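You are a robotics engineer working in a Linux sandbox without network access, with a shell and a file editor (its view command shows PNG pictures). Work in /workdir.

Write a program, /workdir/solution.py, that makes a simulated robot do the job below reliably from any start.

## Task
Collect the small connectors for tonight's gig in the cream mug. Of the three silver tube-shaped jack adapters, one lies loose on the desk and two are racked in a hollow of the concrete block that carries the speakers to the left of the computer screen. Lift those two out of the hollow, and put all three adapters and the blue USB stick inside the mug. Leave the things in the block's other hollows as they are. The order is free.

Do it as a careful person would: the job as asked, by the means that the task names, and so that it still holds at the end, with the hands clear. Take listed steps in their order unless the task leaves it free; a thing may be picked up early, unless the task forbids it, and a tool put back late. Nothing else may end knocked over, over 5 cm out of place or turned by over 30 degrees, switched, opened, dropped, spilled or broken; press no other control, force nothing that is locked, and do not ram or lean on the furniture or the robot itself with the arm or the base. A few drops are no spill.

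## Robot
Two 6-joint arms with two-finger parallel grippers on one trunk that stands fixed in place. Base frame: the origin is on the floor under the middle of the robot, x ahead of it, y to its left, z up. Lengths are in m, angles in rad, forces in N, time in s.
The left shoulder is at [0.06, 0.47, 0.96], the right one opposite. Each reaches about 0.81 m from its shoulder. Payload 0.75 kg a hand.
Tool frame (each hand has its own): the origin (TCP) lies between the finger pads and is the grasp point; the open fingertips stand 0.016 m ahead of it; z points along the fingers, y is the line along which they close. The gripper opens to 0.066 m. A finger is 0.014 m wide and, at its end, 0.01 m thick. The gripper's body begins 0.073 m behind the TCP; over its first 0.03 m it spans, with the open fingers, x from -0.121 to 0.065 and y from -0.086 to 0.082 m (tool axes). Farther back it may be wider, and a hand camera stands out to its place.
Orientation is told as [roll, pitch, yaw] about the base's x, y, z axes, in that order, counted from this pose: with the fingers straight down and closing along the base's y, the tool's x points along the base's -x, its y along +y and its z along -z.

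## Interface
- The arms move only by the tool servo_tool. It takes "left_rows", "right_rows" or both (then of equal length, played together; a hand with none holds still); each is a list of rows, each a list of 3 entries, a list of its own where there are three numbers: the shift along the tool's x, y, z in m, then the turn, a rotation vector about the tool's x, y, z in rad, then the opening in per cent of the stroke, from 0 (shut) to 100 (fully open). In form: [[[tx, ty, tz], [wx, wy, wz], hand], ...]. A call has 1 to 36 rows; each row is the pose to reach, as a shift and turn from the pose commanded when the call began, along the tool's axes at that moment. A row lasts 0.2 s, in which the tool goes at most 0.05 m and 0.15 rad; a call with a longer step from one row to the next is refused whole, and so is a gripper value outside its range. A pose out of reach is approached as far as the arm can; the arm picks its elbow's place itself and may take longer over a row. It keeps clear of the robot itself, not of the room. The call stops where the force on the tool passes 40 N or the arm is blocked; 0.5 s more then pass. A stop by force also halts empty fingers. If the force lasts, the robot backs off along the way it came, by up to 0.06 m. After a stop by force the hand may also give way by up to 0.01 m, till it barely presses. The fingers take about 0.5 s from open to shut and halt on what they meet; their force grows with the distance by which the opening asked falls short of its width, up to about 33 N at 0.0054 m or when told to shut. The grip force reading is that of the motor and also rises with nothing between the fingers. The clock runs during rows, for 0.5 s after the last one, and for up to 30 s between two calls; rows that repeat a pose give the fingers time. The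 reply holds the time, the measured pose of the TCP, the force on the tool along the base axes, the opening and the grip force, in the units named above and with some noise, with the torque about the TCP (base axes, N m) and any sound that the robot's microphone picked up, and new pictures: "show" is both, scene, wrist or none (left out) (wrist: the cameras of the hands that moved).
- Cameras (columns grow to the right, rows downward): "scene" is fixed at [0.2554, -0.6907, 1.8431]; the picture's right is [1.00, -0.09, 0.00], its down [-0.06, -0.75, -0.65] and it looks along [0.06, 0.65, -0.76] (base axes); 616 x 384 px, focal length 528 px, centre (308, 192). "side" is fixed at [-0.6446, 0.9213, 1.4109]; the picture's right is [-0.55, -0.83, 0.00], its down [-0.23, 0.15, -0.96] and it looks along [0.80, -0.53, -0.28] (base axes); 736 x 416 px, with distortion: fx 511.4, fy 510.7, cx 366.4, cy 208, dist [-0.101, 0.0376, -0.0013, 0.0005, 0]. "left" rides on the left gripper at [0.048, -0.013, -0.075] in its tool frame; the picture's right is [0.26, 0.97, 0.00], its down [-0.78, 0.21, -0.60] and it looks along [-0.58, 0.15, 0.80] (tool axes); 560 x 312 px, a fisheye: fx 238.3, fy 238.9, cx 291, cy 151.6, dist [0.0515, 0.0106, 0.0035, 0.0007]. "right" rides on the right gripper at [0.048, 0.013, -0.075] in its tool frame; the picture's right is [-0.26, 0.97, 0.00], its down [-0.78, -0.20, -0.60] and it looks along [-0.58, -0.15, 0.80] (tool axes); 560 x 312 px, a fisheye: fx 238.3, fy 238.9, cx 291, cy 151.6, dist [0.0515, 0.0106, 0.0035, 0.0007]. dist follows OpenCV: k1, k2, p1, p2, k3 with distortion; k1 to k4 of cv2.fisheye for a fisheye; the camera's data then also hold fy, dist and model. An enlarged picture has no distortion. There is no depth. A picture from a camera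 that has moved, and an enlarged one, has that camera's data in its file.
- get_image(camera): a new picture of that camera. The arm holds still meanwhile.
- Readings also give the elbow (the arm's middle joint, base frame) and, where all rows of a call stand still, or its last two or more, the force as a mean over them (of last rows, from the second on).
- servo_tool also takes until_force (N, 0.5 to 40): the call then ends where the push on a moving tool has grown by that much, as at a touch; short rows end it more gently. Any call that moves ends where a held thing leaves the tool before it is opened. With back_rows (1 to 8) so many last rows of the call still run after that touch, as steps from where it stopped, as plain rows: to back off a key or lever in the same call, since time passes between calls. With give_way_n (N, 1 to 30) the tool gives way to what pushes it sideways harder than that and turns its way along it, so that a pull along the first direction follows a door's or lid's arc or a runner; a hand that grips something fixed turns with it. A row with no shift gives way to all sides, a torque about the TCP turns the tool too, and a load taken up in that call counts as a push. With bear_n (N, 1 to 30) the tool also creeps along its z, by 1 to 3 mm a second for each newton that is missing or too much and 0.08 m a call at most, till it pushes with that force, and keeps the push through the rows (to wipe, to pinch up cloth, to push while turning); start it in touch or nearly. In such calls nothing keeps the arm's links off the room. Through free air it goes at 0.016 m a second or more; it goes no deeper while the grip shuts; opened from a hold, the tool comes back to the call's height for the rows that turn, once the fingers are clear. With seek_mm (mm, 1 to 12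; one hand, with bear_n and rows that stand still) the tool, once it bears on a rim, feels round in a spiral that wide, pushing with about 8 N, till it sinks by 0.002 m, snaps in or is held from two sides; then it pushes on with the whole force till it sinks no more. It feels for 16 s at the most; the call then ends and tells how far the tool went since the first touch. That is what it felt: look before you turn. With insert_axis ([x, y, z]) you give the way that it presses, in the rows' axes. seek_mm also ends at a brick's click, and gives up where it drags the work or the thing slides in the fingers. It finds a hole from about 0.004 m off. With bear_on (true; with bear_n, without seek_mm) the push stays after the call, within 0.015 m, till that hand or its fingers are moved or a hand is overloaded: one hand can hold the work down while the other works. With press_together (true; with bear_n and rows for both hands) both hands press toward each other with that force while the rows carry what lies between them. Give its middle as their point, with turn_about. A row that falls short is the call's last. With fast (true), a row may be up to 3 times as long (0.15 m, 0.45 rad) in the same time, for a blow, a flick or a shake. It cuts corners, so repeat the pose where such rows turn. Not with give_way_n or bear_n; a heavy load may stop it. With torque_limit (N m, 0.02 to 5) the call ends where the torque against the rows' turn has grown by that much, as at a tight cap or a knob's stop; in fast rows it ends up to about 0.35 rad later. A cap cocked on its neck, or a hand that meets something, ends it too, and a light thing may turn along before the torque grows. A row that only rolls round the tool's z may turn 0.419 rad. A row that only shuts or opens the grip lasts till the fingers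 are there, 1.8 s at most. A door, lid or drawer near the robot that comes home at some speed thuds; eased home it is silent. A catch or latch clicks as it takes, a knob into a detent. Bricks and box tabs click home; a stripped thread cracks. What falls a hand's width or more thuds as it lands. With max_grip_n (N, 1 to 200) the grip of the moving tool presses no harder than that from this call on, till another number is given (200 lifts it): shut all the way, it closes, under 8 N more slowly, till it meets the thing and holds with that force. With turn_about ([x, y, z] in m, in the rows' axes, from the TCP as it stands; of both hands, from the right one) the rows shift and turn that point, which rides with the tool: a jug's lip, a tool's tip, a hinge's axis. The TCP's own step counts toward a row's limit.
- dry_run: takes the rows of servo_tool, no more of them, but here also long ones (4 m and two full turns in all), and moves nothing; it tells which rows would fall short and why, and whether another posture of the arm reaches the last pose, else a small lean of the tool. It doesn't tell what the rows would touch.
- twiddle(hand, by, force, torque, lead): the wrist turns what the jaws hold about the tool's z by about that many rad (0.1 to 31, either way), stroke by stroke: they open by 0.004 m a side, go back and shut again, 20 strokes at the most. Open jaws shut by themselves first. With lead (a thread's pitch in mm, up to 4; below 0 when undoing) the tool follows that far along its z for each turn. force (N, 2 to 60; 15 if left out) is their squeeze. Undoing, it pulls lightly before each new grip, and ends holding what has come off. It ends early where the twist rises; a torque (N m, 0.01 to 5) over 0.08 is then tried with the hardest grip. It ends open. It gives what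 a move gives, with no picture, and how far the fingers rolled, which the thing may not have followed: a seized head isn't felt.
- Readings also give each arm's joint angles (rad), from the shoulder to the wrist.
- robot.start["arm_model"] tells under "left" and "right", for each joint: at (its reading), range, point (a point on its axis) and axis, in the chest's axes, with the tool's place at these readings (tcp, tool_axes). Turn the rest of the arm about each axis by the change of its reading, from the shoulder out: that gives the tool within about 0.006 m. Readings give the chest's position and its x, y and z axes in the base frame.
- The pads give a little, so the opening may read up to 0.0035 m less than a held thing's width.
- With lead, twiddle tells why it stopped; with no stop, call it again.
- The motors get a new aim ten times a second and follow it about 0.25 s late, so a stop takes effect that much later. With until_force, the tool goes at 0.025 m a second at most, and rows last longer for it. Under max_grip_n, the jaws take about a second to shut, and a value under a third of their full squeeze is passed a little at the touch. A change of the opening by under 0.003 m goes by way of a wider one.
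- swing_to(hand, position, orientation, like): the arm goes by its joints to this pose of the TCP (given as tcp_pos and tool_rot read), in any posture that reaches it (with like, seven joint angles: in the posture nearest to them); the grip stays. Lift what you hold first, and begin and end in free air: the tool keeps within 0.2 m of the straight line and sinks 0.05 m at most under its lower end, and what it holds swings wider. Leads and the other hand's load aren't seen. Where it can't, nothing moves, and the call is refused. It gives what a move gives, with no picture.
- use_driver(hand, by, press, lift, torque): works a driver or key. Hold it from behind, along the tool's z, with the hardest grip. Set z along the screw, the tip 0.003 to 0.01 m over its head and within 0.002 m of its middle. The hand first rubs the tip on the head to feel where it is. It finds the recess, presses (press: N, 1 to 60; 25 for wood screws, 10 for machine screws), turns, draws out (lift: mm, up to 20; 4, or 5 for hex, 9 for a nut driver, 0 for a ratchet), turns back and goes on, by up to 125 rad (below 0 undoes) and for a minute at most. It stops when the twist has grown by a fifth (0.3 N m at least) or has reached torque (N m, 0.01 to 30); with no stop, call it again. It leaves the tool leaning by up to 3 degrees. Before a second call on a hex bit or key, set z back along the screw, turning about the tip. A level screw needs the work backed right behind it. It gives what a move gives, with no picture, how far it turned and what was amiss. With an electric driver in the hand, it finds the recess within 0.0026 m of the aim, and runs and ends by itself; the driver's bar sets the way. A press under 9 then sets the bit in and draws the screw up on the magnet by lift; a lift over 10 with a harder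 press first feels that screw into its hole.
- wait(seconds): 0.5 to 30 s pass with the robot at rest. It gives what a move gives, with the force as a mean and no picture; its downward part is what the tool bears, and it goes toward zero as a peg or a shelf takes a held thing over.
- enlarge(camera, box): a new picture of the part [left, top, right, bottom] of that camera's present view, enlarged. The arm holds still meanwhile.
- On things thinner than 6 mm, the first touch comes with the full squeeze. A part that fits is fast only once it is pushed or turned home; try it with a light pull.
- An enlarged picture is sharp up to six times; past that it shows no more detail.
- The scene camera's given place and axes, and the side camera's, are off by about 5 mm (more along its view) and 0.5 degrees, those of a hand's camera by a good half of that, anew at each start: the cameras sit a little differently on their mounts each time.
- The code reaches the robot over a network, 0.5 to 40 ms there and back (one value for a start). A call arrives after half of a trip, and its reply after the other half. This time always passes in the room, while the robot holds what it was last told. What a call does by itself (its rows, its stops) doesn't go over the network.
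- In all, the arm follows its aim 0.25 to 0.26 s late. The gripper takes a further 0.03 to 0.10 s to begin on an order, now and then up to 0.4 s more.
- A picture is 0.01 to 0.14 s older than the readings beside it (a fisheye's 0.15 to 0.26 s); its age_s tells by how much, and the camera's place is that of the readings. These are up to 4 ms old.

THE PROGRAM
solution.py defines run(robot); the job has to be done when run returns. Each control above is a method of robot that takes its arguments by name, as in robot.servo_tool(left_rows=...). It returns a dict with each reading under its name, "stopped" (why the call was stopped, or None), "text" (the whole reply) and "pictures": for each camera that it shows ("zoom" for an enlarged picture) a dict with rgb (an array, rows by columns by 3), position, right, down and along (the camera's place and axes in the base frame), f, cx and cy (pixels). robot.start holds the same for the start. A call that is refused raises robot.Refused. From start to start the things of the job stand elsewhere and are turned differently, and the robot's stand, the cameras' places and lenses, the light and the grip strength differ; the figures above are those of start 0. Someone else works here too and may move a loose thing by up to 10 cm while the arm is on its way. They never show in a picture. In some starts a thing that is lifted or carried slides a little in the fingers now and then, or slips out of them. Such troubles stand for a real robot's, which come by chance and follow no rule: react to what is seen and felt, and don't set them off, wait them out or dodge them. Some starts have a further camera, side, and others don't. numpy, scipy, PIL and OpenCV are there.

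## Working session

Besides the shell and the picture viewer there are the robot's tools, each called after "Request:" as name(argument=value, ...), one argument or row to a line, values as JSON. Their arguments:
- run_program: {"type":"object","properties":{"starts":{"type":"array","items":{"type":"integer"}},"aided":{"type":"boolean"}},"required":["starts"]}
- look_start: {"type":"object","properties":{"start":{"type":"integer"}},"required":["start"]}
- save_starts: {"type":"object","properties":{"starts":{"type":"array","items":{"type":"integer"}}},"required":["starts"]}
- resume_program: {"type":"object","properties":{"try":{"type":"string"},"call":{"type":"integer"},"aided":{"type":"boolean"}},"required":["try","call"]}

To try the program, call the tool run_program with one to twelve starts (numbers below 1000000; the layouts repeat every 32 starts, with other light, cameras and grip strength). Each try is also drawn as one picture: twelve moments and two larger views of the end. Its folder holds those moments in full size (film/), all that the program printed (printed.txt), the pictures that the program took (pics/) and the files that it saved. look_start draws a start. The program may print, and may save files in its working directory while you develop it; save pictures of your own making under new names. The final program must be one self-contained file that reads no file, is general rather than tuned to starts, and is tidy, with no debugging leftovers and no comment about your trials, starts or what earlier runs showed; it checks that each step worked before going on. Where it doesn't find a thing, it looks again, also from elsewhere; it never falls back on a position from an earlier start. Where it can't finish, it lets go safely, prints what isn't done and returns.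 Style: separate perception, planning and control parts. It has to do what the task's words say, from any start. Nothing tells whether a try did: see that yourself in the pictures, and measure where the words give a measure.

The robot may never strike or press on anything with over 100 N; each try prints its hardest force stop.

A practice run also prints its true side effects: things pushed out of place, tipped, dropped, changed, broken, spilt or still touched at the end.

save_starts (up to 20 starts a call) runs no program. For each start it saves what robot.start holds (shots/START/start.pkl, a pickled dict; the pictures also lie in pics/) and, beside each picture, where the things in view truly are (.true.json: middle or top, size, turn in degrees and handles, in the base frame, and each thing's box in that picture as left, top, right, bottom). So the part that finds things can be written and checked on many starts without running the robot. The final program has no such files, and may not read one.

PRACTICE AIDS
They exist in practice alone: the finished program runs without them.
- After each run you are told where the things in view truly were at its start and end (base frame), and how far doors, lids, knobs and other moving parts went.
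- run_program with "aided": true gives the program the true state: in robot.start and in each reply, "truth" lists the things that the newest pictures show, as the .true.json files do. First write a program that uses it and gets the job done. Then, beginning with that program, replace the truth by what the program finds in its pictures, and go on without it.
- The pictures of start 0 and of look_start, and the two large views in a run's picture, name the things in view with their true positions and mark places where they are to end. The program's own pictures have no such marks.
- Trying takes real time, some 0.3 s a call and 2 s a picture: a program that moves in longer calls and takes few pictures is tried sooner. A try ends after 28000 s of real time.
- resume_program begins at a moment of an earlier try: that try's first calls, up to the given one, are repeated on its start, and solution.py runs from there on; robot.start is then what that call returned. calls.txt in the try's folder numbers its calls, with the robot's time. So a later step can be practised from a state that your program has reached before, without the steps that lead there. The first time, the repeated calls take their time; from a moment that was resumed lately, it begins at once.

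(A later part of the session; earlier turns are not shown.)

```bash
cd /workdir; ls runs/072_start300 | head -20; cat runs/072_start300/printed.txt; cat dev/trace.py; cat dev/mklabs.py; cat tmp/sheet2.py; sed -n 1,400p src/20_camera.py
```

```text
calls.txt
film
film.png
pics
printed.txt
solution.py
Setback: the shim is not where it was
Setback: a pose is out of reach
A jack adapter is in the mug.
A USB stick is in the mug.
Not seen to go into the mug: 2 x jack adapter.
Still in the hollow, out of the fingers' reach: 1 x jack adapter.


import pickle,time as _time
np.set_printoptions(precision=3,suppress=True,linewidth=170)
def six(T): return np.r_[T[:3,3]*1e3,turn_vector(T[:3,:3])/DEG].round(1)
LOG=[]; CAP=700
def say(*a): LOG.append(('%d '%len(SPY.log))+' '.join(map(str,a)))
class Spy:
    def __init__(s,robot):
        s.r=robot; s.start=robot.start; s.Refused=robot.Refused; s.pics=[]; s.log=[]; s.rd=robot.start; s.now=[t for t in robot.start.get('truth',[]) if t['name'] in('jack adapter','usb stick','mug')]
    def __getattr__(s,name):
        f=getattr(s.r,name)
        def g(**k):
            if len(s.log)>CAP: raise SystemExit('cap')
            r=f(**k); rest={a:b for a,b in r.items() if a not in('pictures','text')}
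            if 'truth' in rest: s.now=rest['truth']=[t for t in rest['truth'] if t['name'] in('jack adapter','usb stick','mug','wooden shim','leather pick pouch')]
            s.log.append((name,rest))
            if "left_tcp_pos" in rest: s.rd=rest
            if r.get('stopped'): say('STOP',r['stopped'],r['text'][:0])
            if 'sound' in r['text'] or 'hear' in r['text']: say('SOUND',[l for l in r['text'].split('\n') if 'sound' in l or 'hear' in l])
            for c,p in (r.get('pictures') or {}).items():
                E=JOB.helper if k.get('camera')=='right' or c=='right' else JOB.eyes
                s.pics.append(dict(p,rgb=cv2.imencode('.png',np.asarray(p['rgb']))[1],call=len(s.log),truth=s.now,hand=E.arm.tool,opening=E.arm.opening,mount=E.mount,side=E.arm.side,
                   held=E.arm.held and (E.arm.held.shape.name,E.arm.held.pose),block=JOB.room and JOB.room.block,mug=JOB.room and JOB.room.mug,tag=STACK[-1] if STACK else ''))
            return r
        return g
STACK=[]
def _wrap(name,show):
    f=globals()[name]
    def g(*a,**k):
        t=_time.process_time(); r=f(*a,**k); say(' ',name,'p%d'%(len(SPY.pics)-1),show(r,*a),'%.1fs'%(_time.process_time()-t)); return r
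    globals()[name]=g
def mm(p): return (np.asarray(p)*1e3).round(1)
def hd(T):
    z=T[:3,2]; y=T[:3,1]; h=heading_of(np.cross(y,Z)); f=np.array([np.cos(h),np.sin(h),0])
    return 'h%.0f d%.0f l%.0f'%(h/DEG,np.arctan2(-z[2],z@f)/DEG,np.arcsin(y[2])/DEG)
def truth(): return ' '.join('%s%s y%d t%d'%(t['name'][0],mm(t['centre']).round().astype(int),t['yaw'],t['tilt']) for t in SPY.now)
_wrap('find_mount',lambda r,*a:(six(r[0]),round(r[1],2)))
_wrap('find_block',lambda r,*a:(six(r[0]) if r[0] is not None else None,round(r[1],2)))
_wrap('find_mug',lambda r,*a:(mm(r[0][:3,3]) if r[0] is not None else None,round(float(r[1]),2)))
_wrap('with_handle',lambda r,*a:'%.0f'%(heading_of(r[:3,0])/DEG))
_wrap('find_barrel_faces',lambda r,*a:' '.join('%.2f%s'%(m,mm(p)) for m,p in r)+' '+truth())
_wrap('find_again',lambda r,*a:'%.2f%s h%.0f'%(r[0],mm(r[1].middle()),heading_of(r[1].pose[:3,0])/DEG) if r[1] else None)
_fc=find_connectors
_wrap('find_connectors',lambda r,*a:' '.join('%.2f%s h%.0f'%(m,mm(c.middle()),heading_of(c.pose[:3,0])/DEG) for m,c in r if m>.15))
_wrap('plan_mug_shift',lambda r,*a:r is not None and mm(r))
_wrap('plan_desk_grasp',lambda r,*a:r and '%s tip %s op %.0f gap %.0f'%(hd(r.tool),mm(place(r.tool,TIP)),r.opening*1e3,r.gap*1e3))
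_wrap('plan_barrel_grasp',lambda r,*a:r and '%s heel %s op %.0f gap %.1f'%(hd(r.tool),mm(place(r.tool,HEEL)),r.opening*1e3,r.gap*1e3))
_wrap('plan_stroke',lambda r,room,held,*a:[(hd(T),mm(place(T,held.at(0))),'slope %.1f'%(np.arcsin((T@held.pose)[2,0])/DEG)) for T in r])
def hp(S): return '%s h%.1f p%.1f r%.1f'%(mm(S[:3,3]),heading_of(S[:3,0])/DEG,np.arcsin(S[2,0])/DEG,np.arcsin(S[2,1])/DEG)
_wrap('follow_shim',lambda r,*a:'%.2f'%r[1])
_wrap('find_shim',lambda r,*a:'%s %.2f'%(hp(r[0]),r[1]))
_wrap('plan_rake',lambda r,S,H:(r and '%s %.3f way %s'%(hd(r[0]),stretch(r[0]),mm(r[1])),'hold %.3f'%stretch(S@SHIM_HOLDS['right'])))
_wrap('plan_shim_grip',lambda r,S:'%s %.3f'%(hd(r),stretch(S@r)))
_wrap('plan_shim_return',lambda r,*a:hp(r))
_wrap('plan_release',lambda r,room,hand,held,*a:'%s mid %s'%(hd(r),mm(place(r,held.middle()))))
_fc2=find_connectors
def find_connectors(*a,**k): return (_fc if len(a)>5 else _fc2)(*a,**k)
def _method(cls,name,show=None):
    f=getattr(cls,name)
    def g(self,*a,**k):
        if not show: say(name,*[x.name for x in a if isinstance(x,Shape)]); STACK.append(name)
        try: r=f(self,*a,**k)
        except Exception as e:
            if not hasattr(e,'said'): e.said=1; say('EXC in',name,repr(e))
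            raise
        finally:
            if not show: STACK.pop()
        if show: say(' ',name,'p%d'%(len(SPY.pics)-1),show(self,r,*a))
        return r
    setattr(cls,name,g)
for _n in('calibrate','locate_block','fetch_racked','fetch_loose','deliver','take_barrel','take_shim','pass_shim','lay_shim_back','pull_forward','search','look_into_hollow','put_down','slide_mug'): _method(Job,_n)
_method(Job,'steer',lambda s,r,T,*a:'heel %s miss %s F %s'%(mm(place(s.in_block_frame(),HEEL)),mm(place(s.in_block_frame(),HEEL)-place(T,HEEL)),np.round(SPY.rd['left_force'])))
_method(Job,'grip',lambda s,r,*a:'op %.1f held %s %s'%(s.arm.opening*1e3,six(s.arm.held.pose),truth()))
_method(Job,'sight_mug',lambda s,r,*a:'mug %s held mid %s %s'%(mm(s.room.mug[:3,3]),mm(place(s.arm.tool,s.arm.held.middle() if s.arm.held else TIP)-s.room.mug[:3,3]),truth()))
_method(Arm,'touch_down',lambda s,r,*a:'%.1f F %s'%(r*1e3,np.round(SPY.rd[s.side+'_force'])))
_method(Job,'sight_shim',lambda s,r,e,*a:'%s | in hand %s'%(hp(r),six(inverse(r)@e.arm.tool@inverse(SHIM_HOLDS[e.arm.side]))))
_method(Job,'sight_held_shim',lambda s,r:str(six(s.arm.held.pose)))
_method(Job,'grip_shim',lambda s,r,a:'op %.1f %s'%(a.opening*1e3,truth()))
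def run(robot):
    global SPY,JOB
    SPY=Spy(robot); JOB=Job(SPY)
    try: JOB.run()
    finally:
        open('trace.txt','w').write('\n'.join(LOG)+'\n'); pickle.dump(dict(pics=SPY.pics,log=SPY.log),open('data.pkl','wb'))
        print('calls',len(SPY.log),'pics',len(SPY.pics),'cpu',round(_time.process_time()))
# mklabs.py : builds solution.py that restores the state at one of several resume points (matched by time) and does the rest of the job
import sys,os
exec(open('/workdir/dev/tr.py').read())
L=lambda a:None if a is None else np.round(a,6).tolist()
states={}
for spec in sys.argv[1:]:
    run,call,left,*held=spec.split(':'); R=Run(run); call=int(call)
    p=[p for p in R.pics if p['call']<=call and p.get('side','left')=='left'][-1]
    q=[p for p in R.pics if p['call']>call][0]
    r=[r for n,r in R.log[:call] if 'left_tcp_pos' in r][-1]
    states[spec]=dict(tcp=list(r['left_tcp_pos']),mount=L(p['mount']),block=L(p['block']),mug=L(p['mug']),left=int(left),held=L(q['held'][1]) if held else None)
    print(spec,R.dir,r['time'],states[spec]['tcp'])
s=f'''
STATES={states}
def run(robot):
    global SPY,JOB
    SPY=Spy(robot); JOB=job=Job(SPY)
    name,s=min(STATES.items(),key=lambda kv:np.linalg.norm(np.subtract(kv[1]['tcp'],robot.start['left_tcp_pos']))); print(name)
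    job.eyes.mount=np.array(s['mount']); job.room=Room(np.array(s['block']))
    job.room.mug=np.array(s['mug']); job.mug_known=True; job.wanted[ADAPTER]=s['left']
    if s['held']: job.arm.held=Item(ADAPTER,np.array(s['held'])); job.arm.grip=0.0; job.way_out=job.leave_hollow
    try:
        job.collect(); job.persist(job.stand_clear); job.report()
    finally:
        open('trace.txt','w').write('\\n'.join(LOG)+'\\n'); pickle.dump(dict(pics=SPY.pics,log=SPY.log),open('data.pkl','wb'))
'''
open('/workdir/tmp/labrun.py','w').write(s)
os.system(f'/workdir/mk.sh dev/trace.py tmp/labrun.py')
import sys,cv2,numpy as np,glob
run=sys.argv[1]; ids=sys.argv[2].split(); cols=int(sys.argv[3]); w=int(sys.argv[4]); h=int(sys.argv[5])
crop=[int(x) for x in sys.argv[6].split(',')] if len(sys.argv)>6 else None
tiles=[]
for i in ids:
    f=glob.glob(f'/workdir/runs/{run}*/pics/{i}_*.png')[0]; im=cv2.imread(f)
    if crop and 'zoom' not in f: im=im[crop[1]:crop[3],crop[0]:crop[2]]
    im=cv2.resize(im,(w,h),interpolation=cv2.INTER_CUBIC)[::-1,::-1]; im=(255*(im/255.)**.6).astype(np.uint8).copy()
    cv2.putText(im,i,(3,14),0,.5,(0,255,0),1); tiles.append(im)
tiles+=[tiles[0]*0]*(-len(tiles)%cols)
cv2.imwrite('/workdir/tmp/z.png',np.vstack([np.hstack(tiles[i:i+cols]) for i in range(0,len(tiles),cols)]))


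# =============================================================================
# Perception
# =============================================================================

class View:
    """A picture of the hand camera, with the hand's pose, its opening and what it holds."""

    def __init__(self, picture, hand=None, opening=None, mount=np.eye(4), held=None):
        self.rgb = np.asarray(picture["rgb"], np.float32)
        self.smooth = cv2.GaussianBlur(self.rgb, (0, 0), 0.7)
        axes = np.column_stack([picture[name] for name in ("right", "down", "along")])
        self.camera = pose(picture["position"], axes) @ mount
        self.focal = np.array([picture["f"], picture.get("fy", picture["f"])])
        self.centre = np.array([picture["cx"], picture["cy"]]) - 0.5
        self.model, self.dist = picture.get("model"), picture.get("dist")
        self.size = np.array(self.rgb.shape[1::-1])
        self.hand, self.opening, self.held = hand, opening, held
        self.block = None       # the block's pose as it showed from here

    def pixels(self, points):
        x, y, z = np.moveaxis((points - self.camera[:3, 3]) @ self.camera[:3, :3], -1, 0)
        if self.model == "fisheye":
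            radius = np.hypot(x, y) + 1e-12
            angle = np.minimum(np.arctan2(radius, z), 1.5)
            scale = angle * np.polyval(np.r_[self.dist[::-1], 1], angle ** 2) / radius
            a, b = x * scale, y * scale
        else:
            a, b = x / np.maximum(z, 1e-4), y / np.maximum(z, 1e-4)
            if self.model == "radial":
                k1, k2, p1, p2, k3 = self.dist
                r2 = np.minimum(a * a + b * b, 1.5)
                scale = np.polyval([k3, k2, k1, 1], r2)
                a, b = (a * scale + 2 * p1 * a * b + p2 * (r2 + 2 * a * a),
                        b * scale + 2 * p2 * a * b + p1 * (r2 + 2 * b * b))
        return np.stack([a, b], -1) * self.focal + self.centre

    def colours(self, pixels, image=None):
        flat = pixels.reshape(-1, pixels.shape[-2], 2).astype(np.float32)
        image = self.smooth if image is None else image
        values = [cv2.remap(image, part, None, cv2.INTER_LINEAR, borderMode=cv2.BORDER_REPLICATE)
                  for part in np.array_split(flat, len(flat) // 30000 + 1)]
        return np.concatenate(values).reshape(pixels.shape[:-1] + image.shape[2:])

    def inside(self, pixels):
        fits = ((pixels > 2) & (pixels < self.size - 3)).all(-1)
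        if self.model == "fisheye":
            fits &= np.linalg.norm((pixels - self.centre) / self.focal, axis=-1) < 1.12
        return fits

    def finger_mask(self):
        mask = np.zeros(self.rgb.shape[:2], np.uint8)
        parts = [self.held.points()] if self.held else []
        for finger in (1, -1):
            points = finger_hull(self.opening, finger)
            parts += [points[points[:, 2] > -0.04], points[points[:, 2] < -0.03]]
        for part in parts:
            corners = np.clip(self.pixels(place(self.hand, part)), -3e4, 3e4).astype(np.int32)
            cv2.fillConvexPoly(mask, cv2.convexHull(corners), 255)
        return cv2.dilate(mask, np.ones((5, 5), np.uint8))

    def shows(self, pixels):
        """Which pixels are in the picture and not behind the fingers."""
        return self.inside(pixels) & (self.colours(pixels, self.finger_mask) == 0)


def normals_of(curves):
    tangent = unit(np.concatenate([np.gradient(curve, axis=-2) for curve in curves], -2) + 1e-12)
    return np.stack([tangent[..., 1], -tangent[..., 0]], -1)


def colour_step(before, after):
    """The strength of an edge of any colour, from 0 to 1."""
    change = np.linalg.norm(after - before, axis=-1)
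    return change / (change + 12 + 0.1 * np.linalg.norm(after + before, axis=-1))


def rising_step(before, after):
    """The strength of an edge from dark to bright, from 0 to 1."""
    change = np.maximum((after - before).sum(-1), 0)
    return change / (change + 20 + 0.1 * (after + before).sum(-1))


def find_edges(view, curves, reach, step, masked):
    """The strongest edge across each point of the curves: place, normal and weight."""
    points, normals = np.vstack(curves), normals_of(curves)
    offsets = np.arange(-reach - 1, reach + 1.01, 0.25)
    profile = view.colours(points[:, None] + offsets[:, None] * normals[:, None])
    before, after, offsets = profile[:, :-8], profile[:, 8:], offsets[4:-4]
    strength = step(before, after)
    change = np.linalg.norm(after - before, axis=-1) * (strength > 0)
    peaks = np.zeros_like(change, bool)
    peaks[:, 1:-1] = (change[:, 1:-1] >= change[:, :-2]) & (change[:, 1:-1] > change[:, 2:])
    merit = peaks * strength * (1 - 0.4 * (offsets / reach) ** 2)
    found = points + offsets[merit.argmax(1), None] * normals
    seen = view.shows(found) if masked else view.inside(found)
    return found, normals, np.minimum(merit.max(1) / 0.4, 1) * seen, seen


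def fit_outline(views, outline, spread, reaches, step=colour_step, start=None, masked=True):
    """Fit parameters so that outline(view, parameters), curves in pixels, lies on edges.

    spread is how far each parameter is expected to be from zero; reaches are the
    search distances of the rounds, as angles. Gives the parameters and the share of
    the visible outline that lies on an edge.
    """
    spread = np.asarray(spread, float)
    values = np.zeros(len(spread)) if start is None else np.array(start, float)

    def points_at(parameters):
        return np.vstack([curve for view in views for curve in outline(view, parameters)])

    for reach in reaches:
        parts = [find_edges(view, outline(view, values), max(1.5, reach * view.focal[0]), step, masked)
                 for view in views]
        found, normals, weight, seen = (np.concatenate(column) for column in zip(*parts))
        slack = np.concatenate([np.full(len(part[0]), max(0.5, reach * view.focal[0] / 3))
                                for view, part in zip(views, parts)])
        here = points_at(values)
        miss = ((found - here) * normals).sum(1) / slack
        slope = np.column_stack([((points_at(values + 1e-3 * change) - here) * normals).sum(1) * 1e3 / slack
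                                 for change in np.diag(spread)])
        move = np.zeros(len(spread))
        for _ in range(6):
            trust = 0.25 * weight / (1 + (miss - slope @ move) ** 2) ** 2
            move = np.linalg.solve((slope.T * trust) @ slope + np.eye(len(spread)),
                                   slope.T @ (trust * miss) - values / spread)
        values = values + move * spread
    agrees = weight * (np.abs(miss - slope @ move) < 1.5)
    return values, agrees.sum() / max(seen.sum(), 0.25 * len(seen))


def edge_support(view, curves, gap=1.0, step=colour_step, masked=True):
    """The mean edge strength along curves, which may hold many guesses at once."""
    points, normals = np.concatenate(curves, -2), normals_of(curves)
    seen = view.shows(points) if masked else view.inside(points)
    strength = step(view.colours(points - gap * normals), view.colours(points + gap * normals))
    return (strength * seen).sum(-1) / np.maximum(seen.sum(-1), 0.6 * seen.shape[-1])


# --- the hand camera's mount -------------------------------------------------

def finger_outline(opening):
    """The edges of the fingers that the hand camera sees against the background."""
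    curves = []
    for finger in (1, -1):
        curves.append(finger_edge(span(0.002, 0.04, 0.002), opening, finger, True, True))
        if opening > 0.015:
            curves.append(finger_edge(span(0.002, 0.05, 0.002), opening, finger, False, False))
        if opening > 0.03 or finger > 0:
            corners = [finger_edge([0], opening, finger, side, False)[0] for side in (True, False)]
            curves.append(np.linspace(*corners, 8)[1:-1])
    return curves


def find_mount(views):
    """How the hand camera really sits, from the fingers: a correction and its merit."""
    def outline(view, change):
        undo = view.camera @ inverse(nudge(change)) @ inverse(view.camera)
        play = change[6] * (view.opening - STROKE / 2) / STROKE + change[7]
        return [view.pixels(place(undo @ view.hand, curve)) for curve in finger_outline(view.opening + play)]

    shifts = lattice(*[span(-0.009, 0.009, 0.001)] * 3)
    support = sum(edge_support(view, [view.pixels(place(view.hand, curve) - (shifts @ view.camera[:3, :3].T)[:, None])
                                      for curve in finger_outline(view.opening)], 0.006 * view.focal[0], masked=False)
                  for view in views)
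    best = shifts[np.argmax(support)]
    change, merit = fit_outline(views, outline, [0.004] * 3 + [0.005] * 3 + [0.0005] * 2,
                                (0.02, 0.012, 0.012, 0.008, 0.006, 0.006), start=np.r_[best, np.zeros(5)], masked=False)
    return nudge(change), merit
```

```bash
cd /workdir; sed -n 1,8p runs/072_start300/calls.txt | cut -c1-200; awk 'NR>=295 && NR<=335' runs/072_start300/calls.txt | cut -c1-200; ls runs/072_start300/pics | sed -n 1,400p | grep png | tr '\n' ' '; cat runs/072_start300/pics/305_zoom.json | head -c 1500
```

```text
1 1.3 s swing_to
2 2.0 s swing_to
3 9.6 s servo_tool
4 17.4 s servo_tool
5 18.3 s servo_tool
6 19.4 s servo_tool
7 19.5 s get_image
8 19.5 s enlarge
295 529.0 s enlarge
296 531.2 s servo_tool
297 531.2 s get_image
298 531.3 s enlarge
299 533.1 s servo_tool
300 533.1 s get_image
301 533.2 s enlarge
302 536.2 s get_image
303 542.1 s servo_tool
304 543.7 s servo_tool
305 543.7 s get_image
306 545.7 s servo_tool
307 547.2 s servo_tool
308 548.9 s servo_tool
309 550.4 s servo_tool
310 550.4 s get_image
311 556.9 s servo_tool
312 558.4 s servo_tool
313 558.4 s get_image
314 560.2 s servo_tool
315 561.8 s servo_tool
316 563.3 s servo_tool
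317 564.9 s servo_tool
318 564.9 s get_image
319 566.7 s servo_tool
320 568.3 s servo_tool
321 569.9 s servo_tool
322 570.0 s get_image
323 572.9 s servo_tool
324 574.4 s servo_tool
325 576.1 s servo_tool
326 577.7 s servo_tool
327 577.7 s get_image
328 579.9 s servo_tool
329 585.5 s servo_tool
330 587.2 s servo_tool
331 589.0 s servo_tool
332 590.5 s servo_tool
333 593.0 s servo_tool
334 595.4 s servo_tool
335 595.4 s get_image
1003_left.png 1005_left.png 1008_left.png 1009_zoom.png 1011_left.png 1012_zoom.png 1014_left.png 1015_zoom.png 1019_left.png 1022_left.png 1025_left.png 1026_zoom.png 1029_left.png 1032_left.png 1036_left.png 1039_left.png 1042_left.png 1044_left.png 1047_left.png 1048_zoom.png 1050_left.png 1051_zoom.png 1053_left.png 1054_zoom.png 1058_left.png 1061_left.png 1064_left.png 1065_zoom.png 1068_left.png 1071_left.png 1072_zoom.png 1075_left.png 1080_left.png 1084_left.png 144_left.png 145_zoom.png 147_zoom.png 151_left.png 156_left.png 158_left.png 160_left.png 164_left.png 165_zoom.png 167_left.png 168_zoom.png 170_left.png 171_zoom.png 178_right.png 182_right.png 183_zoom.png 205_right.png 206_zoom.png 227_right.png 228_zoom.png 246_right.png 247_zoom.png 251_right.png 252_zoom.png 256_right.png 280_left.png 281_zoom.png 284_left.png 285_zoom.png 287_left.png 288_zoom.png 296_left.png 298_left.png 299_zoom.png 301_left.png 302_zoom.png 304_left.png 305_zoom.png 306_left.png 308_left.png 312_left.png 317_left.png 322_left.png 326_left.png 328_left.png 336_left.png 337_zoom.png 339_left.png 340_zoom.png 342_left.png 343_zoom.png 344_left.png 347_left.png 353_left.png 356_left.png 361_left.png 365_left.png 370_left.png 379_left.png 380_zoom.png 382_left.png 383_zoom.png 385_left.png 386_zoom.png 387_left.png 392_left.png 395_left.png 397_left.png 402_left.png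 404_left.png 409_left.png 417_left.png 418_zoom.png 420_left.png 421_zoom.png 423_left.png 424_zoom.png 425_left.png 429_left.png 432_left.png 437_left.png 439_left.png 443_left.png 450_left.png 451_zoom.png 453_left.png 454_zoom.png 456_left.png 457_zoom.png 458_left.png 463_left.png 466_left.png 470_left.png 474_left.png 490_right.png 491_zoom.png 493_right.png 494_zoom.png 498_right.png 499_zoom.png 527_right.png 528_zoom.png 534_left.png 537_left.png 538_zoom.png 540_left.png 541_zoom.png 543_left.png 544_zoom.png 552_right.png 555_right.png 556_zoom.png 559_right.png 560_zoom.png 564_right.png 586_left.png 587_zoom.png 589_left.png 590_zoom.png 594_left.png 595_zoom.png 605_left.png 607_left.png 608_zoom.png 611_left.png 612_zoom.png 614_left.png 615_zoom.png 616_left.png 619_left.png 623_left.png 627_left.png 632_left.png 644_left.png 645_zoom.png 647_left.png 648_zoom.png 650_left.png 651_zoom.png 660_right.png 661_zoom.png 666_right.png 667_zoom.png 672_right.png 673_zoom.png 704_right.png 705_zoom.png 711_left.png 714_left.png 715_zoom.png 717_left.png 718_zoom.png 720_left.png 721_zoom.png 728_right.png 731_right.png 732_zoom.png 735_right.png 736_zoom.png 739_right.png 761_left.png 762_zoom.png 769_left.png 770_zoom.png 772_left.png 773_zoom.png {"position": [0.4786, 0.14, 1.0344], "right": [-0.533, 0.8222, -0.1996], "down": [-0.3177, 0.0242, 0.9478], "along": [0.7842, 0.5687, 0.2483], "f": 1163.1, "cx": 291.3, "cy": 769.2, "age_s": 0.201}
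```

```bash
cd /workdir; grep -n "" runs/065_start300/trace.txt | sed -n 1,400p | grep -E "find_barrel|plan_stroke|sight_held|steer|pull_forward|look_into|EXC" | cut -c1-260 | head -70; cat dev/tr.py
```

```text
13:30 look_into_hollow
14:42   find_barrel_faces p16 0.73[ 3.2 19.6  6.7] 0.71[  5.5 -19.6   6.6] 0.31[121.7 -11.1   6. ] j[ 692  283 1000] y-58 t90 m[456 -52 847] y-32 t0 j[ 714  250 1000] y-60 t90 j[524 130 806] y-90 t90 u[596  70 804] y-90 t90 2.5s
17:53   steer p18 heel [-11.7 -15.4  10.8] miss [ 0.3  0.3 -1. ] F [-12.   8.  -3.]
18:58   steer p19 heel [ 17.5 -18.7  11.3] miss [ 0.  -0.1 -0.5] F [-8.  6. -4.]
19:61 EXC in grip Setback('the fingers did not get the jack adapter')
21:65 look_into_hollow
22:79   find_barrel_faces p26 0.73[92.5 -1.4  5.7] 0.72[ 0.7 19.7  6.3] 0.29[91.1 -6.2  5.9] j[ 692  283 1000] y-58 t90 m[456 -52 847] y-32 t0 j[ 780  307 1000] y-57 t90 j[524 130 806] y-90 t90 u[596  70 804] y-90 t90 2.6s
25:84   steer p27 heel [-11.4  14.9  10.5] miss [ 0.6 -0.8 -1.3] F [ 1. -2. -2.]
26:90   steer p29 heel [13.2 18.4 13.6] miss [ 0.4 -0.3  1.8] F [ 9. -5. -0.]
36:111 look_into_hollow
37:123   find_barrel_faces p38 0.73[91.9 -1.5  5.5] 0.29[82.1 -7.6  5.9] 0.27[89.8  6.7  6. ] j[443 -50 813] y-128 t90 m[456 -52 847] y-32 t0 j[ 780  307 1000] y-57 t90 j[524 130 806] y-90 t90 u[596  70 804] y-90 t90 3.0s
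71:226 pull_forward
72:226 look_into_hollow
73:238   find_barrel_faces p63 0.43[82.5 -1.2  5.7] 0.24[110.5  -1.7   6.9] 0.23[50.5 -4.3  6.5] j[443 -50 813] y-128 t90 m[456 -52 847] y-32 t0 j[ 780  307 1000] y-57 t90 j[524 130 806] y-90 t90 u[596  70 804] y-90 t90 w[ 595  206 1038] y28 t22 2.2s
75:239   sight_held_shim p64 [   9.3    1.   125.3  121.4   -0.2 -132.7]
77:239   plan_stroke p64 [('h0 d5 l0', array([114.8,  -1.2,  18.1]), 'slope 10.1'), ('h0 d8 l0', array([114.9,  -1.2,   8.1]), 'slope 13.1'), ('h0 d8 l0', array([38.3, -1.2,  6.1]), 'slope 13.1')] 1.0s
78:247   steer p66 heel [-120.3   -1.1   30.7] miss [ 0.4 -0.1 -0.5] F [ 3. -3. -1.]
79:252   steer p68 heel [-33.9  -1.7  31.4] miss [0.3 0.5 0.2] F [-2.  2. -2.]
80:260   steer p70 heel [ 5.8 -2.7 29.8] miss [-0.3 -0.6 -1.3] F [ 1. -2. -1.]
81:263 look_into_hollow
82:274   find_barrel_faces p76 0.46[106.4   0.7   6.1] 0.20[82.   0.5  6.9] 0.17[105.4   9.5   5.9] j[443 -50 813] y-128 t90 m[456 -52 847] y-32 t0 j[ 798  316 1000] y-62 t90 j[524 130 806] y-90 t90 u[596  70 804] y-90 t90 w[ 595  205 1037] y28 t27 2.1s
84:275   sight_held_shim p77 [  16.9    0.8  124.9  117.4   -0.  -136.4]
86:275   plan_stroke p77 [('h0 d1 l0', array([138.7,   0.7,  18.1]), 'slope 9.6'), ('h0 d3 l0', array([138.7,   0.7,   8.1]), 'slope 11.6'), ('h0 d3 l0', array([38.3,  0.7,  6.1]), 'slope 11.6')] 1.0s
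87:283   steer p79 heel [-120.8   -1.6   30.9] miss [-0.  -0.8 -0.2] F [ 6. -7. -1.]
88:292   steer p81 heel [-11.1  -0.4  31.2] miss [-0.8 -0.4  0.1] F [ 2. -0. -1.]
89:296   steer p82 heel [30.1  0.4 30.7] miss [ 0.1  0.5 -0.4] F [10. -6. -1.]
90:299 look_into_hollow
91:310   find_barrel_faces p88 0.63[18.4 -2.8  6.9] 0.27[53.1  1.2  6. ] 0.21[122.5   0.2   7. ] j[443 -50 813] y-128 t90 m[456 -52 847] y-32 t0 j[ 716  273 1000] y-54 t90 j[524 130 806] y-90 t90 u[596  70 804] y-90 t90 w[ 594  206 1038] y28 t27 2.9s
104:345 look_into_hollow
105:358   find_barrel_faces p101 0.73[17.6 -2.6  6.2] 0.34[115.3  12.4   6. ] 0.31[87.7 -4.8  6.1] j[443 -50 813] y-128 t90 m[456 -52 847] y-32 t0 j[ 716  273 1000] y-54 t90 j[524 130 806] y-90 t90 u[596  70 804] y-90 t90 2.6s
108:363   steer p102 heel [-12.8   0.1   9.3] miss [-0.8  0.1 -0.8] F [ 11. -10.  -0.]
109:371   steer p104 heel [30.1 -2.5 10.6] miss [0.6 0.1 0.5] F [-4.  3. -2.]
118:389 look_into_hollow
119:401   find_barrel_faces p113 0.24[105.2  -1.9   6.9] 0.22[110.1   5.4   7.1] 0.22[ 96.5 -16.1   6.9] j[444 -52 813] y-129 t90 m[456 -52 847] y-32 t0 j[450 -30 813] y47 t90 j[524 130 806] y-90 t90 u[596  70 804] y-90 t90 2.8s
exec(open('/workdir/dev/load.py').read())
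SHAPES={True:STICK,False:ADAPTER,**{x.name:x for x in(STICK,ADAPTER,SHIM)}}
class Run:
    def __init__(s,run):
        s.dir=sorted(glob.glob(f'/workdir/runs/{run}*'))[0]; d=pickle.load(open(s.dir+'/data.pkl','rb')); s.pics=d['pics']; s.log=d['log']
    def __getitem__(s,i):
        p=s.pics[i]; h=p['held'] and Item(SHAPES[p['held'][0]],p['held'][1])
        v=View(dict(p,rgb=cv2.imdecode(p['rgb'],1)),p['hand'],p['opening'],p['mount'],h); v.p=p; v.block=p['block']; v.mug=p['mug']; return v
    def calls(s,a,b,frame=np.eye(4),point=HEEL,side='left'):
        for i in range(a,b+1):
            n,r=s.log[i-1]
            if 'left_tcp_pos' not in r: continue
            T=inverse(frame)@readpose(r,side)
            print(i,n[:5],'t%.1f'%r['time'],(place(T,point)*1e3).round(1),hd(T),np.round(r[side+'_force']),'op %.1f g %.0f'%(r[side+'_opening']*1e3,r[side+'_gripper_force']))
def hd(T):
    z=T[:3,2]; y=T[:3,1]; h=heading_of(np.cross(y,Z)); f=np.array([np.cos(h),np.sin(h),0])
    return 'h%.0f d%.0f l%.0f'%(h/DEG,np.arctan2(-z[2],z@f)/DEG,np.arcsin(y[2])/DEG)
```

```bash
cd /workdir; cat dev/load.py; cat runs/072_start300/pics/306_left.json; echo; sed -n 1,331p src/10_geometry.py
```

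```text
import glob,pickle,sys,time,json
sys.path.insert(0,'/workdir/dev'); from sheet import sheet
for _f in sorted(glob.glob('/workdir/src/*.py')): exec(compile(open(_f).read(),_f,'exec'))
np.set_printoptions(precision=4,suppress=True,linewidth=170)
def oldview(p,mount=np.eye(4)): return View(p,pose(p['tcp'],p['R']),p['open'],mount)
def readpose(r,side='left'): return pose(r[side+'_tcp_pos'],Rotation.from_euler('xyz',r[side+'_tool_rot']).as_matrix()@FINGERS_DOWN)
def six(T): return np.r_[T[:3,3]*1e3,turn_vector(T[:3,:3])/DEG].round(1)
def draw(v,curves,k=2,col=(0,255,0),im=None,gamma=1,r=1):
    if im is None: im=cv2.resize((255*(v.rgb/255)**gamma).astype(np.uint8),None,fx=k,fy=k,interpolation=cv2.INTER_CUBIC)
    for u in np.vstack(curves):
        if np.all(abs(u)<1e4): cv2.circle(im,tuple(np.round((u+.5)*k-.5).astype(int).tolist()),r,col,-1)
    return im
def load(run):
    d=pickle.load(open(glob.glob(f'/workdir/runs/{run}*/data.pkl')[0],'rb')); V=[]
    for p in d['pics']:
        v=View(p,readpose(p['reply']),p['reply']['left_opening'],d['mount']) if p['cam']=='left' else View(p)
        v.tag=p['tag']; v.pic=p; v.zoom=p.get('model') is None; v.truth=p['reply'].get('truth',[]); V.append(v)
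    return d,V
def img(v): return v.rgb.astype(np.uint8)
def trueblock(c): return level_pose(np.array([.743,.219,.994])+c+turn(28*DEG*Z)@[-.13,.1069,0],28*DEG)
def truefaces(truth,B0):
    o=[]
    for t in truth:
        if t['name']=='jack adapter' and t['centre'][2]>.95:
            a=np.radians(t['yaw']+90); o.append(np.r_[place(inverse(B0),np.array(t['centre'])-.024*np.array([np.cos(a),np.sin(a),0]))[:2]*1e3,t['yaw']+62].round(1))
    return o
{"position": [0.4787, 0.14, 1.0347], "right": [-0.5328, 0.8222, -0.2003], "down": [-0.3183, 0.0247, 0.9476], "along": [0.7841, 0.5687, 0.2485], "f": 238.3, "cx": 291.0, "cy": 151.6, "fy": 238.9, "dist": [0.0515, 0.0106, 0.0035, 0.0007], "model": "fisheye", "age_s": 0.184}
"""Collect three jack adapters and a USB stick in the mug.

The left arm does the work. Its readings are a few degrees off, so every close
move is steered by the hand camera, against the outline of a known shape.
An adapter that lies too deep in the hollow for the fingers is first drawn
forward with the wooden shim, which the right arm fetches and puts back.
A mug that crowds a connector is slid aside, and back at the end.
The parts are: geometry, perception, planning, control and the job itself.
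Lengths are in m, angles in rad; a pose is a 4 x 4 matrix.
"""
import contextlib
import dataclasses
import functools
import itertools

import cv2
import numpy as np
from scipy.spatial.transform import Rotation


class Setback(Exception):
    """A step did not work, but may when it is tried again."""


# =============================================================================
# Geometry: poses, the arm, and the shapes of the hand and of the things
# =============================================================================

X, Y, Z = np.eye(3)
DEG = np.pi / 180
FINGERS_DOWN = np.diag([-1.0, 1.0, -1.0])


def unit(vector):
    return vector / np.linalg.norm(vector, axis=-1, keepdims=True)


def turn(vector):
    return Rotation.from_rotvec(vector).as_matrix()


def turn_vector(rotation):
    return Rotation.from_matrix(rotation).as_rotvec()


def pose(position=(0, 0, 0), rotation=np.eye(3)):
    matrix = np.eye(4)
    matrix[:3, :3], matrix[:3, 3] = rotation, position
    return matrix


def nudge(change):
    """The pose for six numbers: a shift and a rotation vector."""
    return pose(change[:3], turn(change[3:6]))


def level_pose(position, heading):
    return pose(position, turn(heading * Z))


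def inverse(matrix):
    return pose(-matrix[:3, 3] @ matrix[:3, :3], matrix[:3, :3].T)


def place(matrix, points):
    return np.asarray(points) @ matrix[:3, :3].T + matrix[:3, 3]


def shifted(matrix, shift):
    return pose(shift) @ matrix


def heading_of(vector):
    return np.arctan2(vector[1], vector[0])


def pointing(heading, dip, roll=0.0):
    """Tool axes with the fingers along a heading, dipped below the level.

    At roll 0 the fingers close sideways and the camera hangs below them.
    """
    return turn(heading * Z) @ turn((np.pi / 2 + dip) * Y) @ turn(roll * Z)


def straight_line(start, end, step, angle_step=None, first=False):
    """Poses from just after start, or with first from start itself, up to end."""
    shift, twist = end[:3, 3] - start[:3, 3], turn_vector(start[:3, :3].T @ end[:3, :3])
    count = int(max(np.linalg.norm(shift) / step, np.linalg.norm(twist) / (angle_step or 4 * step))) + 1
    return [pose(start[:3, 3] + share * shift, start[:3, :3] @ turn(share * twist))
            for share in np.linspace(0, 1, count + 1)[0 if first else 1:]]


def lattice(*axes):
    return np.stack(np.meshgrid(*axes, indexing="ij"), -1).reshape(-1, len(axes))


def span(low, high, step):
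    return np.linspace(low, high, int(round((high - low) / step)) + 1)


def around(points, distance):
    """Six points round each of these."""
    return (points[:, None] + distance * np.array([X, Y, Z, -X, -Y, -Z])).reshape(-1, 3)


def run_lengths(curve):
    return np.r_[0, np.cumsum(np.linalg.norm(np.diff(curve, axis=0), axis=1))]


def resampled(values, curve, step):
    """Values that belong to the points of a curve, taken at even steps along it."""
    run = run_lengths(curve)
    return np.column_stack([np.interp(np.arange(0, run[-1], step), run, column) for column in values.T])


def box_points(low, high, step):
    """Points all over the faces of a box; step is one length, or one for each axis."""
    counts = (np.subtract(high, low) / step).astype(int) + 2
    points = lattice(*map(np.linspace, low, high, counts))
    return points[((points == low) | (points == high)).any(1)]


def corner_distance(*beyond):
    """The signed distance from a solid, given how far a point is beyond each of its faces."""
    beyond = np.array(np.broadcast_arrays(*beyond))
    return np.linalg.norm(np.maximum(beyond, 0), axis=0) + np.minimum(beyond.max(0), 0)


def box_distance(points, low, high):
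    return corner_distance(*np.moveaxis(np.maximum(low - points, points - high), -1, 0))


def circle(radius, height=0.0, count=48):
    angle = np.arange(count) * 2 * np.pi / count
    return np.column_stack([radius * np.cos(angle), radius * np.sin(angle), height + 0 * angle])


# --- the arm -----------------------------------------------------------------

SHOULDER = {"left": np.array([0.06, 0.47, 0.96]), "right": np.array([0.06, -0.47, 0.96])}
UPPER_ARM = np.array([0.0596, 0.0, 0.3])
FOREARM = 0.3
WRIST_TO_TCP = 0.1997
JOINT_LOW = np.array([-3.054, -1.815, 0.035, -3.054, -1.833, -3.054])
JOINT_HIGH = np.array([3.054, 1.222, 3.107, 3.054, 2.199, 3.054])


def arm_points(joints, side="left"):
    """The elbow, the wrist and the tool pose for six joint angles."""
    upper = turn(-joints[0] * Z) @ turn(joints[1] * Y)
    fore = upper @ turn(joints[2] * Y)
    tool = fore @ turn(-joints[3] * Z) @ turn(joints[4] * Y) @ turn(-joints[5] * Z)
    elbow = SHOULDER[side] + upper @ UPPER_ARM
    wrist = elbow + FOREARM * fore[:, 2]
    return elbow, wrist, pose(wrist + WRIST_TO_TCP * tool[:, 2], tool)


def tool_pose(joints, side="left"):
    return arm_points(joints, side)[2]


def joint_angles(tool, side="left"):
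    """The joint angles of the elbow-up posture for a tool pose, or None."""
    wrist = tool[:3, 3] - WRIST_TO_TCP * tool[:3, 2] - SHOULDER[side]
    upper = np.linalg.norm(UPPER_ARM)
    cosine = (wrist @ wrist - upper ** 2 - FOREARM ** 2) / (2 * upper * FOREARM)
    if abs(cosine) > 1:
        return None
    bend, crank = np.arccos(cosine), np.arctan2(UPPER_ARM[0], UPPER_ARM[2])
    lean = (np.arctan2(np.hypot(*wrist[:2]), wrist[2])
            - np.arctan2(FOREARM * np.sin(bend), upper + FOREARM * cosine))
    heading = heading_of(wrist)
    rest = (turn(heading * Z) @ turn((lean + bend) * Y)).T @ tool[:3, :3]
    return np.array([-heading, lean - crank, bend + crank, -np.arctan2(rest[1, 2], rest[0, 2]),
                     np.arccos(np.clip(rest[2, 2], -1, 1)), -np.arctan2(rest[2, 1], -rest[2, 0])])


# --- the hand (tool frame) ---------------------------------------------------

STROKE = 0.066
TIP = np.array([0.0, 0.0, 0.016])           # midway between the fingertips
HEEL = TIP + 0.007 * X                      # the tips' edge on the camera's side
CAMERA = np.array([0.048, -0.013, -0.075])
FREE_SIGHT = unit(np.array([-0.27, 0.06, 0.96]))    # the middle of what it sees past the fingers
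HAND_BODY = np.vstack([
    box_points((-0.022, -0.082, -0.103), (0.022, 0.082, -0.073), 0.02),     # the fingers' rail
    box_points((-0.121, -0.025, -0.135), (-0.03, 0.025, -0.09), 0.02),      # the bracket
    box_points((0.02, -0.028, -0.095), (0.066, 0.002, -0.068), 0.02),       # the camera
    *[circle(0.038, -back, 10) for back in (0.12, 0.15, 0.18, 0.21)]])      # the wrist
FINGER = np.vstack([        # the room that a finger needs, with y counted from its inner face
    box_points((-0.007, 0, -0.016), (0.007, 0.01, 0.016), (0.02, 0.03, 0.003)),
    box_points((-0.0083, 0, -0.021), (0.0083, 0.0163, -0.016), (0.02, 0.03, 0.003)),
    box_points((-0.0183, 0, -0.042), (0.0156, 0.0242, -0.021), (0.02, 0.03, 0.003)),
    box_points((-0.028, 0, -0.073), (0.027, 0.028, -0.042), (0.02, 0.03, 0.016))])


def fingers(opening):
    return np.vstack([(FINGER + opening / 2 * Y) * [1, side, 1] for side in (1, -1)])


def hand_points(opening):
    return np.vstack([fingers(opening), HAND_BODY])


def finger_edge(back, opening, finger, camera_side, outer):
    """Points on one of the four long edges that a finger shows, so far back from its tip."""
    back = np.asarray(back, float)
    x = 0.0093 + 0.195 * back if camera_side else -0.0007 - 0.365 * back
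    y = 0.0003 + 0.442 * back if outer else -0.0002 + 0.098 * back
    return TIP + np.column_stack([x, finger * (opening / 2 + y), -back])


def finger_hull(opening, finger):
    """Points round all that a finger hides."""
    back = span(0, 0.054, 0.003)
    edges = [finger_edge(back, opening, finger, *kind) for kind in itertools.product((True, False), repeat=2)]
    root = lattice((-0.0272, 0.0275), (0.007, 0.017, 0.027), (-0.045, -0.05, -0.055))
    foot = lattice((-0.0237, 0.0183), (0.008, 0.027), (-0.062, -0.071))
    return np.vstack(edges + [(np.vstack([root, foot]) + opening / 2 * Y) * [1, finger, 1]])


# --- the block (its frame: x into the hollows, y to the left, z up; the origin
#     is on the floor of the leftmost hollow, in the middle of its mouth) ------

HOLLOWS = ((0.0, 0.0407), (-0.1082, 0.0425), (-0.2173, 0.0412))     # middle, half width
HOLLOW_HEIGHT = 0.0498
HOLLOW_FILLET = 0.0167
HOLLOW_FLOOR = 0.0008
HOLLOW_ROOM = ((-1, -0.0415, HOLLOW_FLOOR), (1, 0.0415, 0.0486))    # what the leftmost one leaves the fingers
BLOCK_SIDES = (-0.305, 0.0916)
BLOCK_FOOT, BLOCK_TOP = -0.022, 0.070


def hollow_outline(middle, half_width, step=0.003):
    """The mouth of a hollow, as a closed run of points."""
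    corners = []
    for quarter, (left, up) in enumerate(((1, 1), (-1, 1), (-1, -1), (1, -1))):
        angle = np.linspace(quarter, quarter + 1, 12) * np.pi / 2
        centre = np.array([left * (half_width - HOLLOW_FILLET), up * (HOLLOW_HEIGHT / 2 - HOLLOW_FILLET)])
        corners.append(centre + HOLLOW_FILLET * np.column_stack([np.cos(angle), np.sin(angle)]))
    loop = np.vstack(corners + corners[:1])[:49] + [middle, HOLLOW_HEIGHT / 2]
    return np.insert(resampled(loop, loop, step), 0, 0, axis=1)


def in_hollow(points):
    """How far points in the block's frame are inside the nearest hollow's walls."""
    up = np.abs(points[..., 2] - HOLLOW_HEIGHT / 2) - HOLLOW_HEIGHT / 2 + HOLLOW_FILLET
    return np.max([HOLLOW_FILLET - corner_distance(np.abs(points[..., 1] - middle) - half_width + HOLLOW_FILLET, up)
                   for middle, half_width in HOLLOWS], axis=0)


# --- the workplace (its frame: the block's origin, turned square to the desk) -

BLOCK_SKEW = 28 * DEG
DESK_LEVEL = -0.194
DESK_CORNER = (-0.283, 0.098)       # its front left one
FURNITURE = (       # turn, low corner, high corner
    (BLOCK_SKEW, (0.0, BLOCK_SIDES[0], BLOCK_FOOT), (0.3, BLOCK_SIDES[1], 0.8)),    # block and speakers
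    (0.0, (0.0, -1.5, -0.05), (0.5, 0.11, -0.015)),                                 # shelf
    (0.0, (0.0, 0.07, -0.2), (0.5, 0.11, -0.02)),                                   # its side
    (0.0, (0.19, -1.5, -0.05), (0.5, -0.2, 0.8)),                                   # screen
    (12 * DEG, (-0.085, -0.013, -0.2), (0.02, 0.09, -0.098)),                       # recorder
    (0.0, (-0.085, -1.5, -0.2), (0.2, -0.355, -0.13)),                              # audio interface
    (0.0, (-0.205, -1.5, -0.2), (0.0, -0.52, -0.17)))                               # keyboard


# --- the mug (its frame: x towards the handle, the origin under its middle) ---

MUG_HEIGHT, MUG_RADIUS, MUG_BORE = 0.095, 0.039, 0.0355
HANDLE_BOX = ((0.0, -0.009, 0.018), (0.078, 0.009, 0.088))
MUG_OUTLINE = np.vstack([circle(MUG_RADIUS, height) for height in (0, MUG_HEIGHT)])
HANDLE_LOOP = np.array([(0.05, 0, 0.08), (0.06, 0, 0.078), (0.068, 0, 0.07), (0.072, 0, 0.056), (0.068, 0, 0.042)])


# --- the connectors (frame: x along the thing, z up; the origin is in the
#     middle of the blunt end) -------------------------------------------------

@dataclasses.dataclass(frozen=True)
class Shape:
    """A thick body with a thin plug."""
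    name: str
    length: float
    body_length: float
    width: float
    height: float
    plug_width: float
    grips: tuple        # where along it the fingers may take it, best first
    blue: bool

    def parts(self):
        """The body's and the plug's box."""
        body, plug = np.array([0, self.width, self.height]) / 2, np.array([0, self.plug_width, self.height / 2]) / 2
        return (-body, body + self.body_length * X), (self.body_length * X - plug, plug + self.length * X)

    def points(self, step=0.02):
        return np.vstack([box_points(low, high, (step, 0.02, 0.02)) for low, high in self.parts()])


ADAPTER = Shape("jack adapter", 0.048, 0.018, 0.0125, 0.0113, 0.0064, (0.01,), False)
STICK = Shape("USB stick", 0.052, 0.040, 0.018, 0.009, 0.012, (0.021, 0.012, 0.029), True)
SHIM = Shape("wooden shim", 0.13, 0.13, 0.018, 0.003, 0.0, (), False)
AXIS_HEIGHT = HOLLOW_FLOOR + ADAPTER.height / 2      # of an adapter in the hollow
BARREL_RADIUS, SOCKET_RADIUS = 0.006, 0.0018


@dataclasses.dataclass
class Item:
    shape: Shape
    pose: np.ndarray

    def points(self, step=0.02):
        return place(self.pose, self.shape.points(step))

    def at(self, along):
        return place(self.pose, along * X)

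    def middle(self):
        return self.at(self.shape.length / 2)

    def ground(self):
        """The level on which it lies."""
        return self.pose[2, 3] - self.shape.height / 2

    def seen_from(self, frame):
        return Item(self.shape, inverse(frame) @ self.pose)


def ring(radius, first=0.0, last=2 * np.pi, count=32):
    """Points of a circle round the x axis, counted from the top."""
    angle = np.linspace(first, last, count, endpoint=False) + (last - first) / count / 2
    return radius * np.column_stack([0 * angle, np.sin(angle), np.cos(angle)])
```

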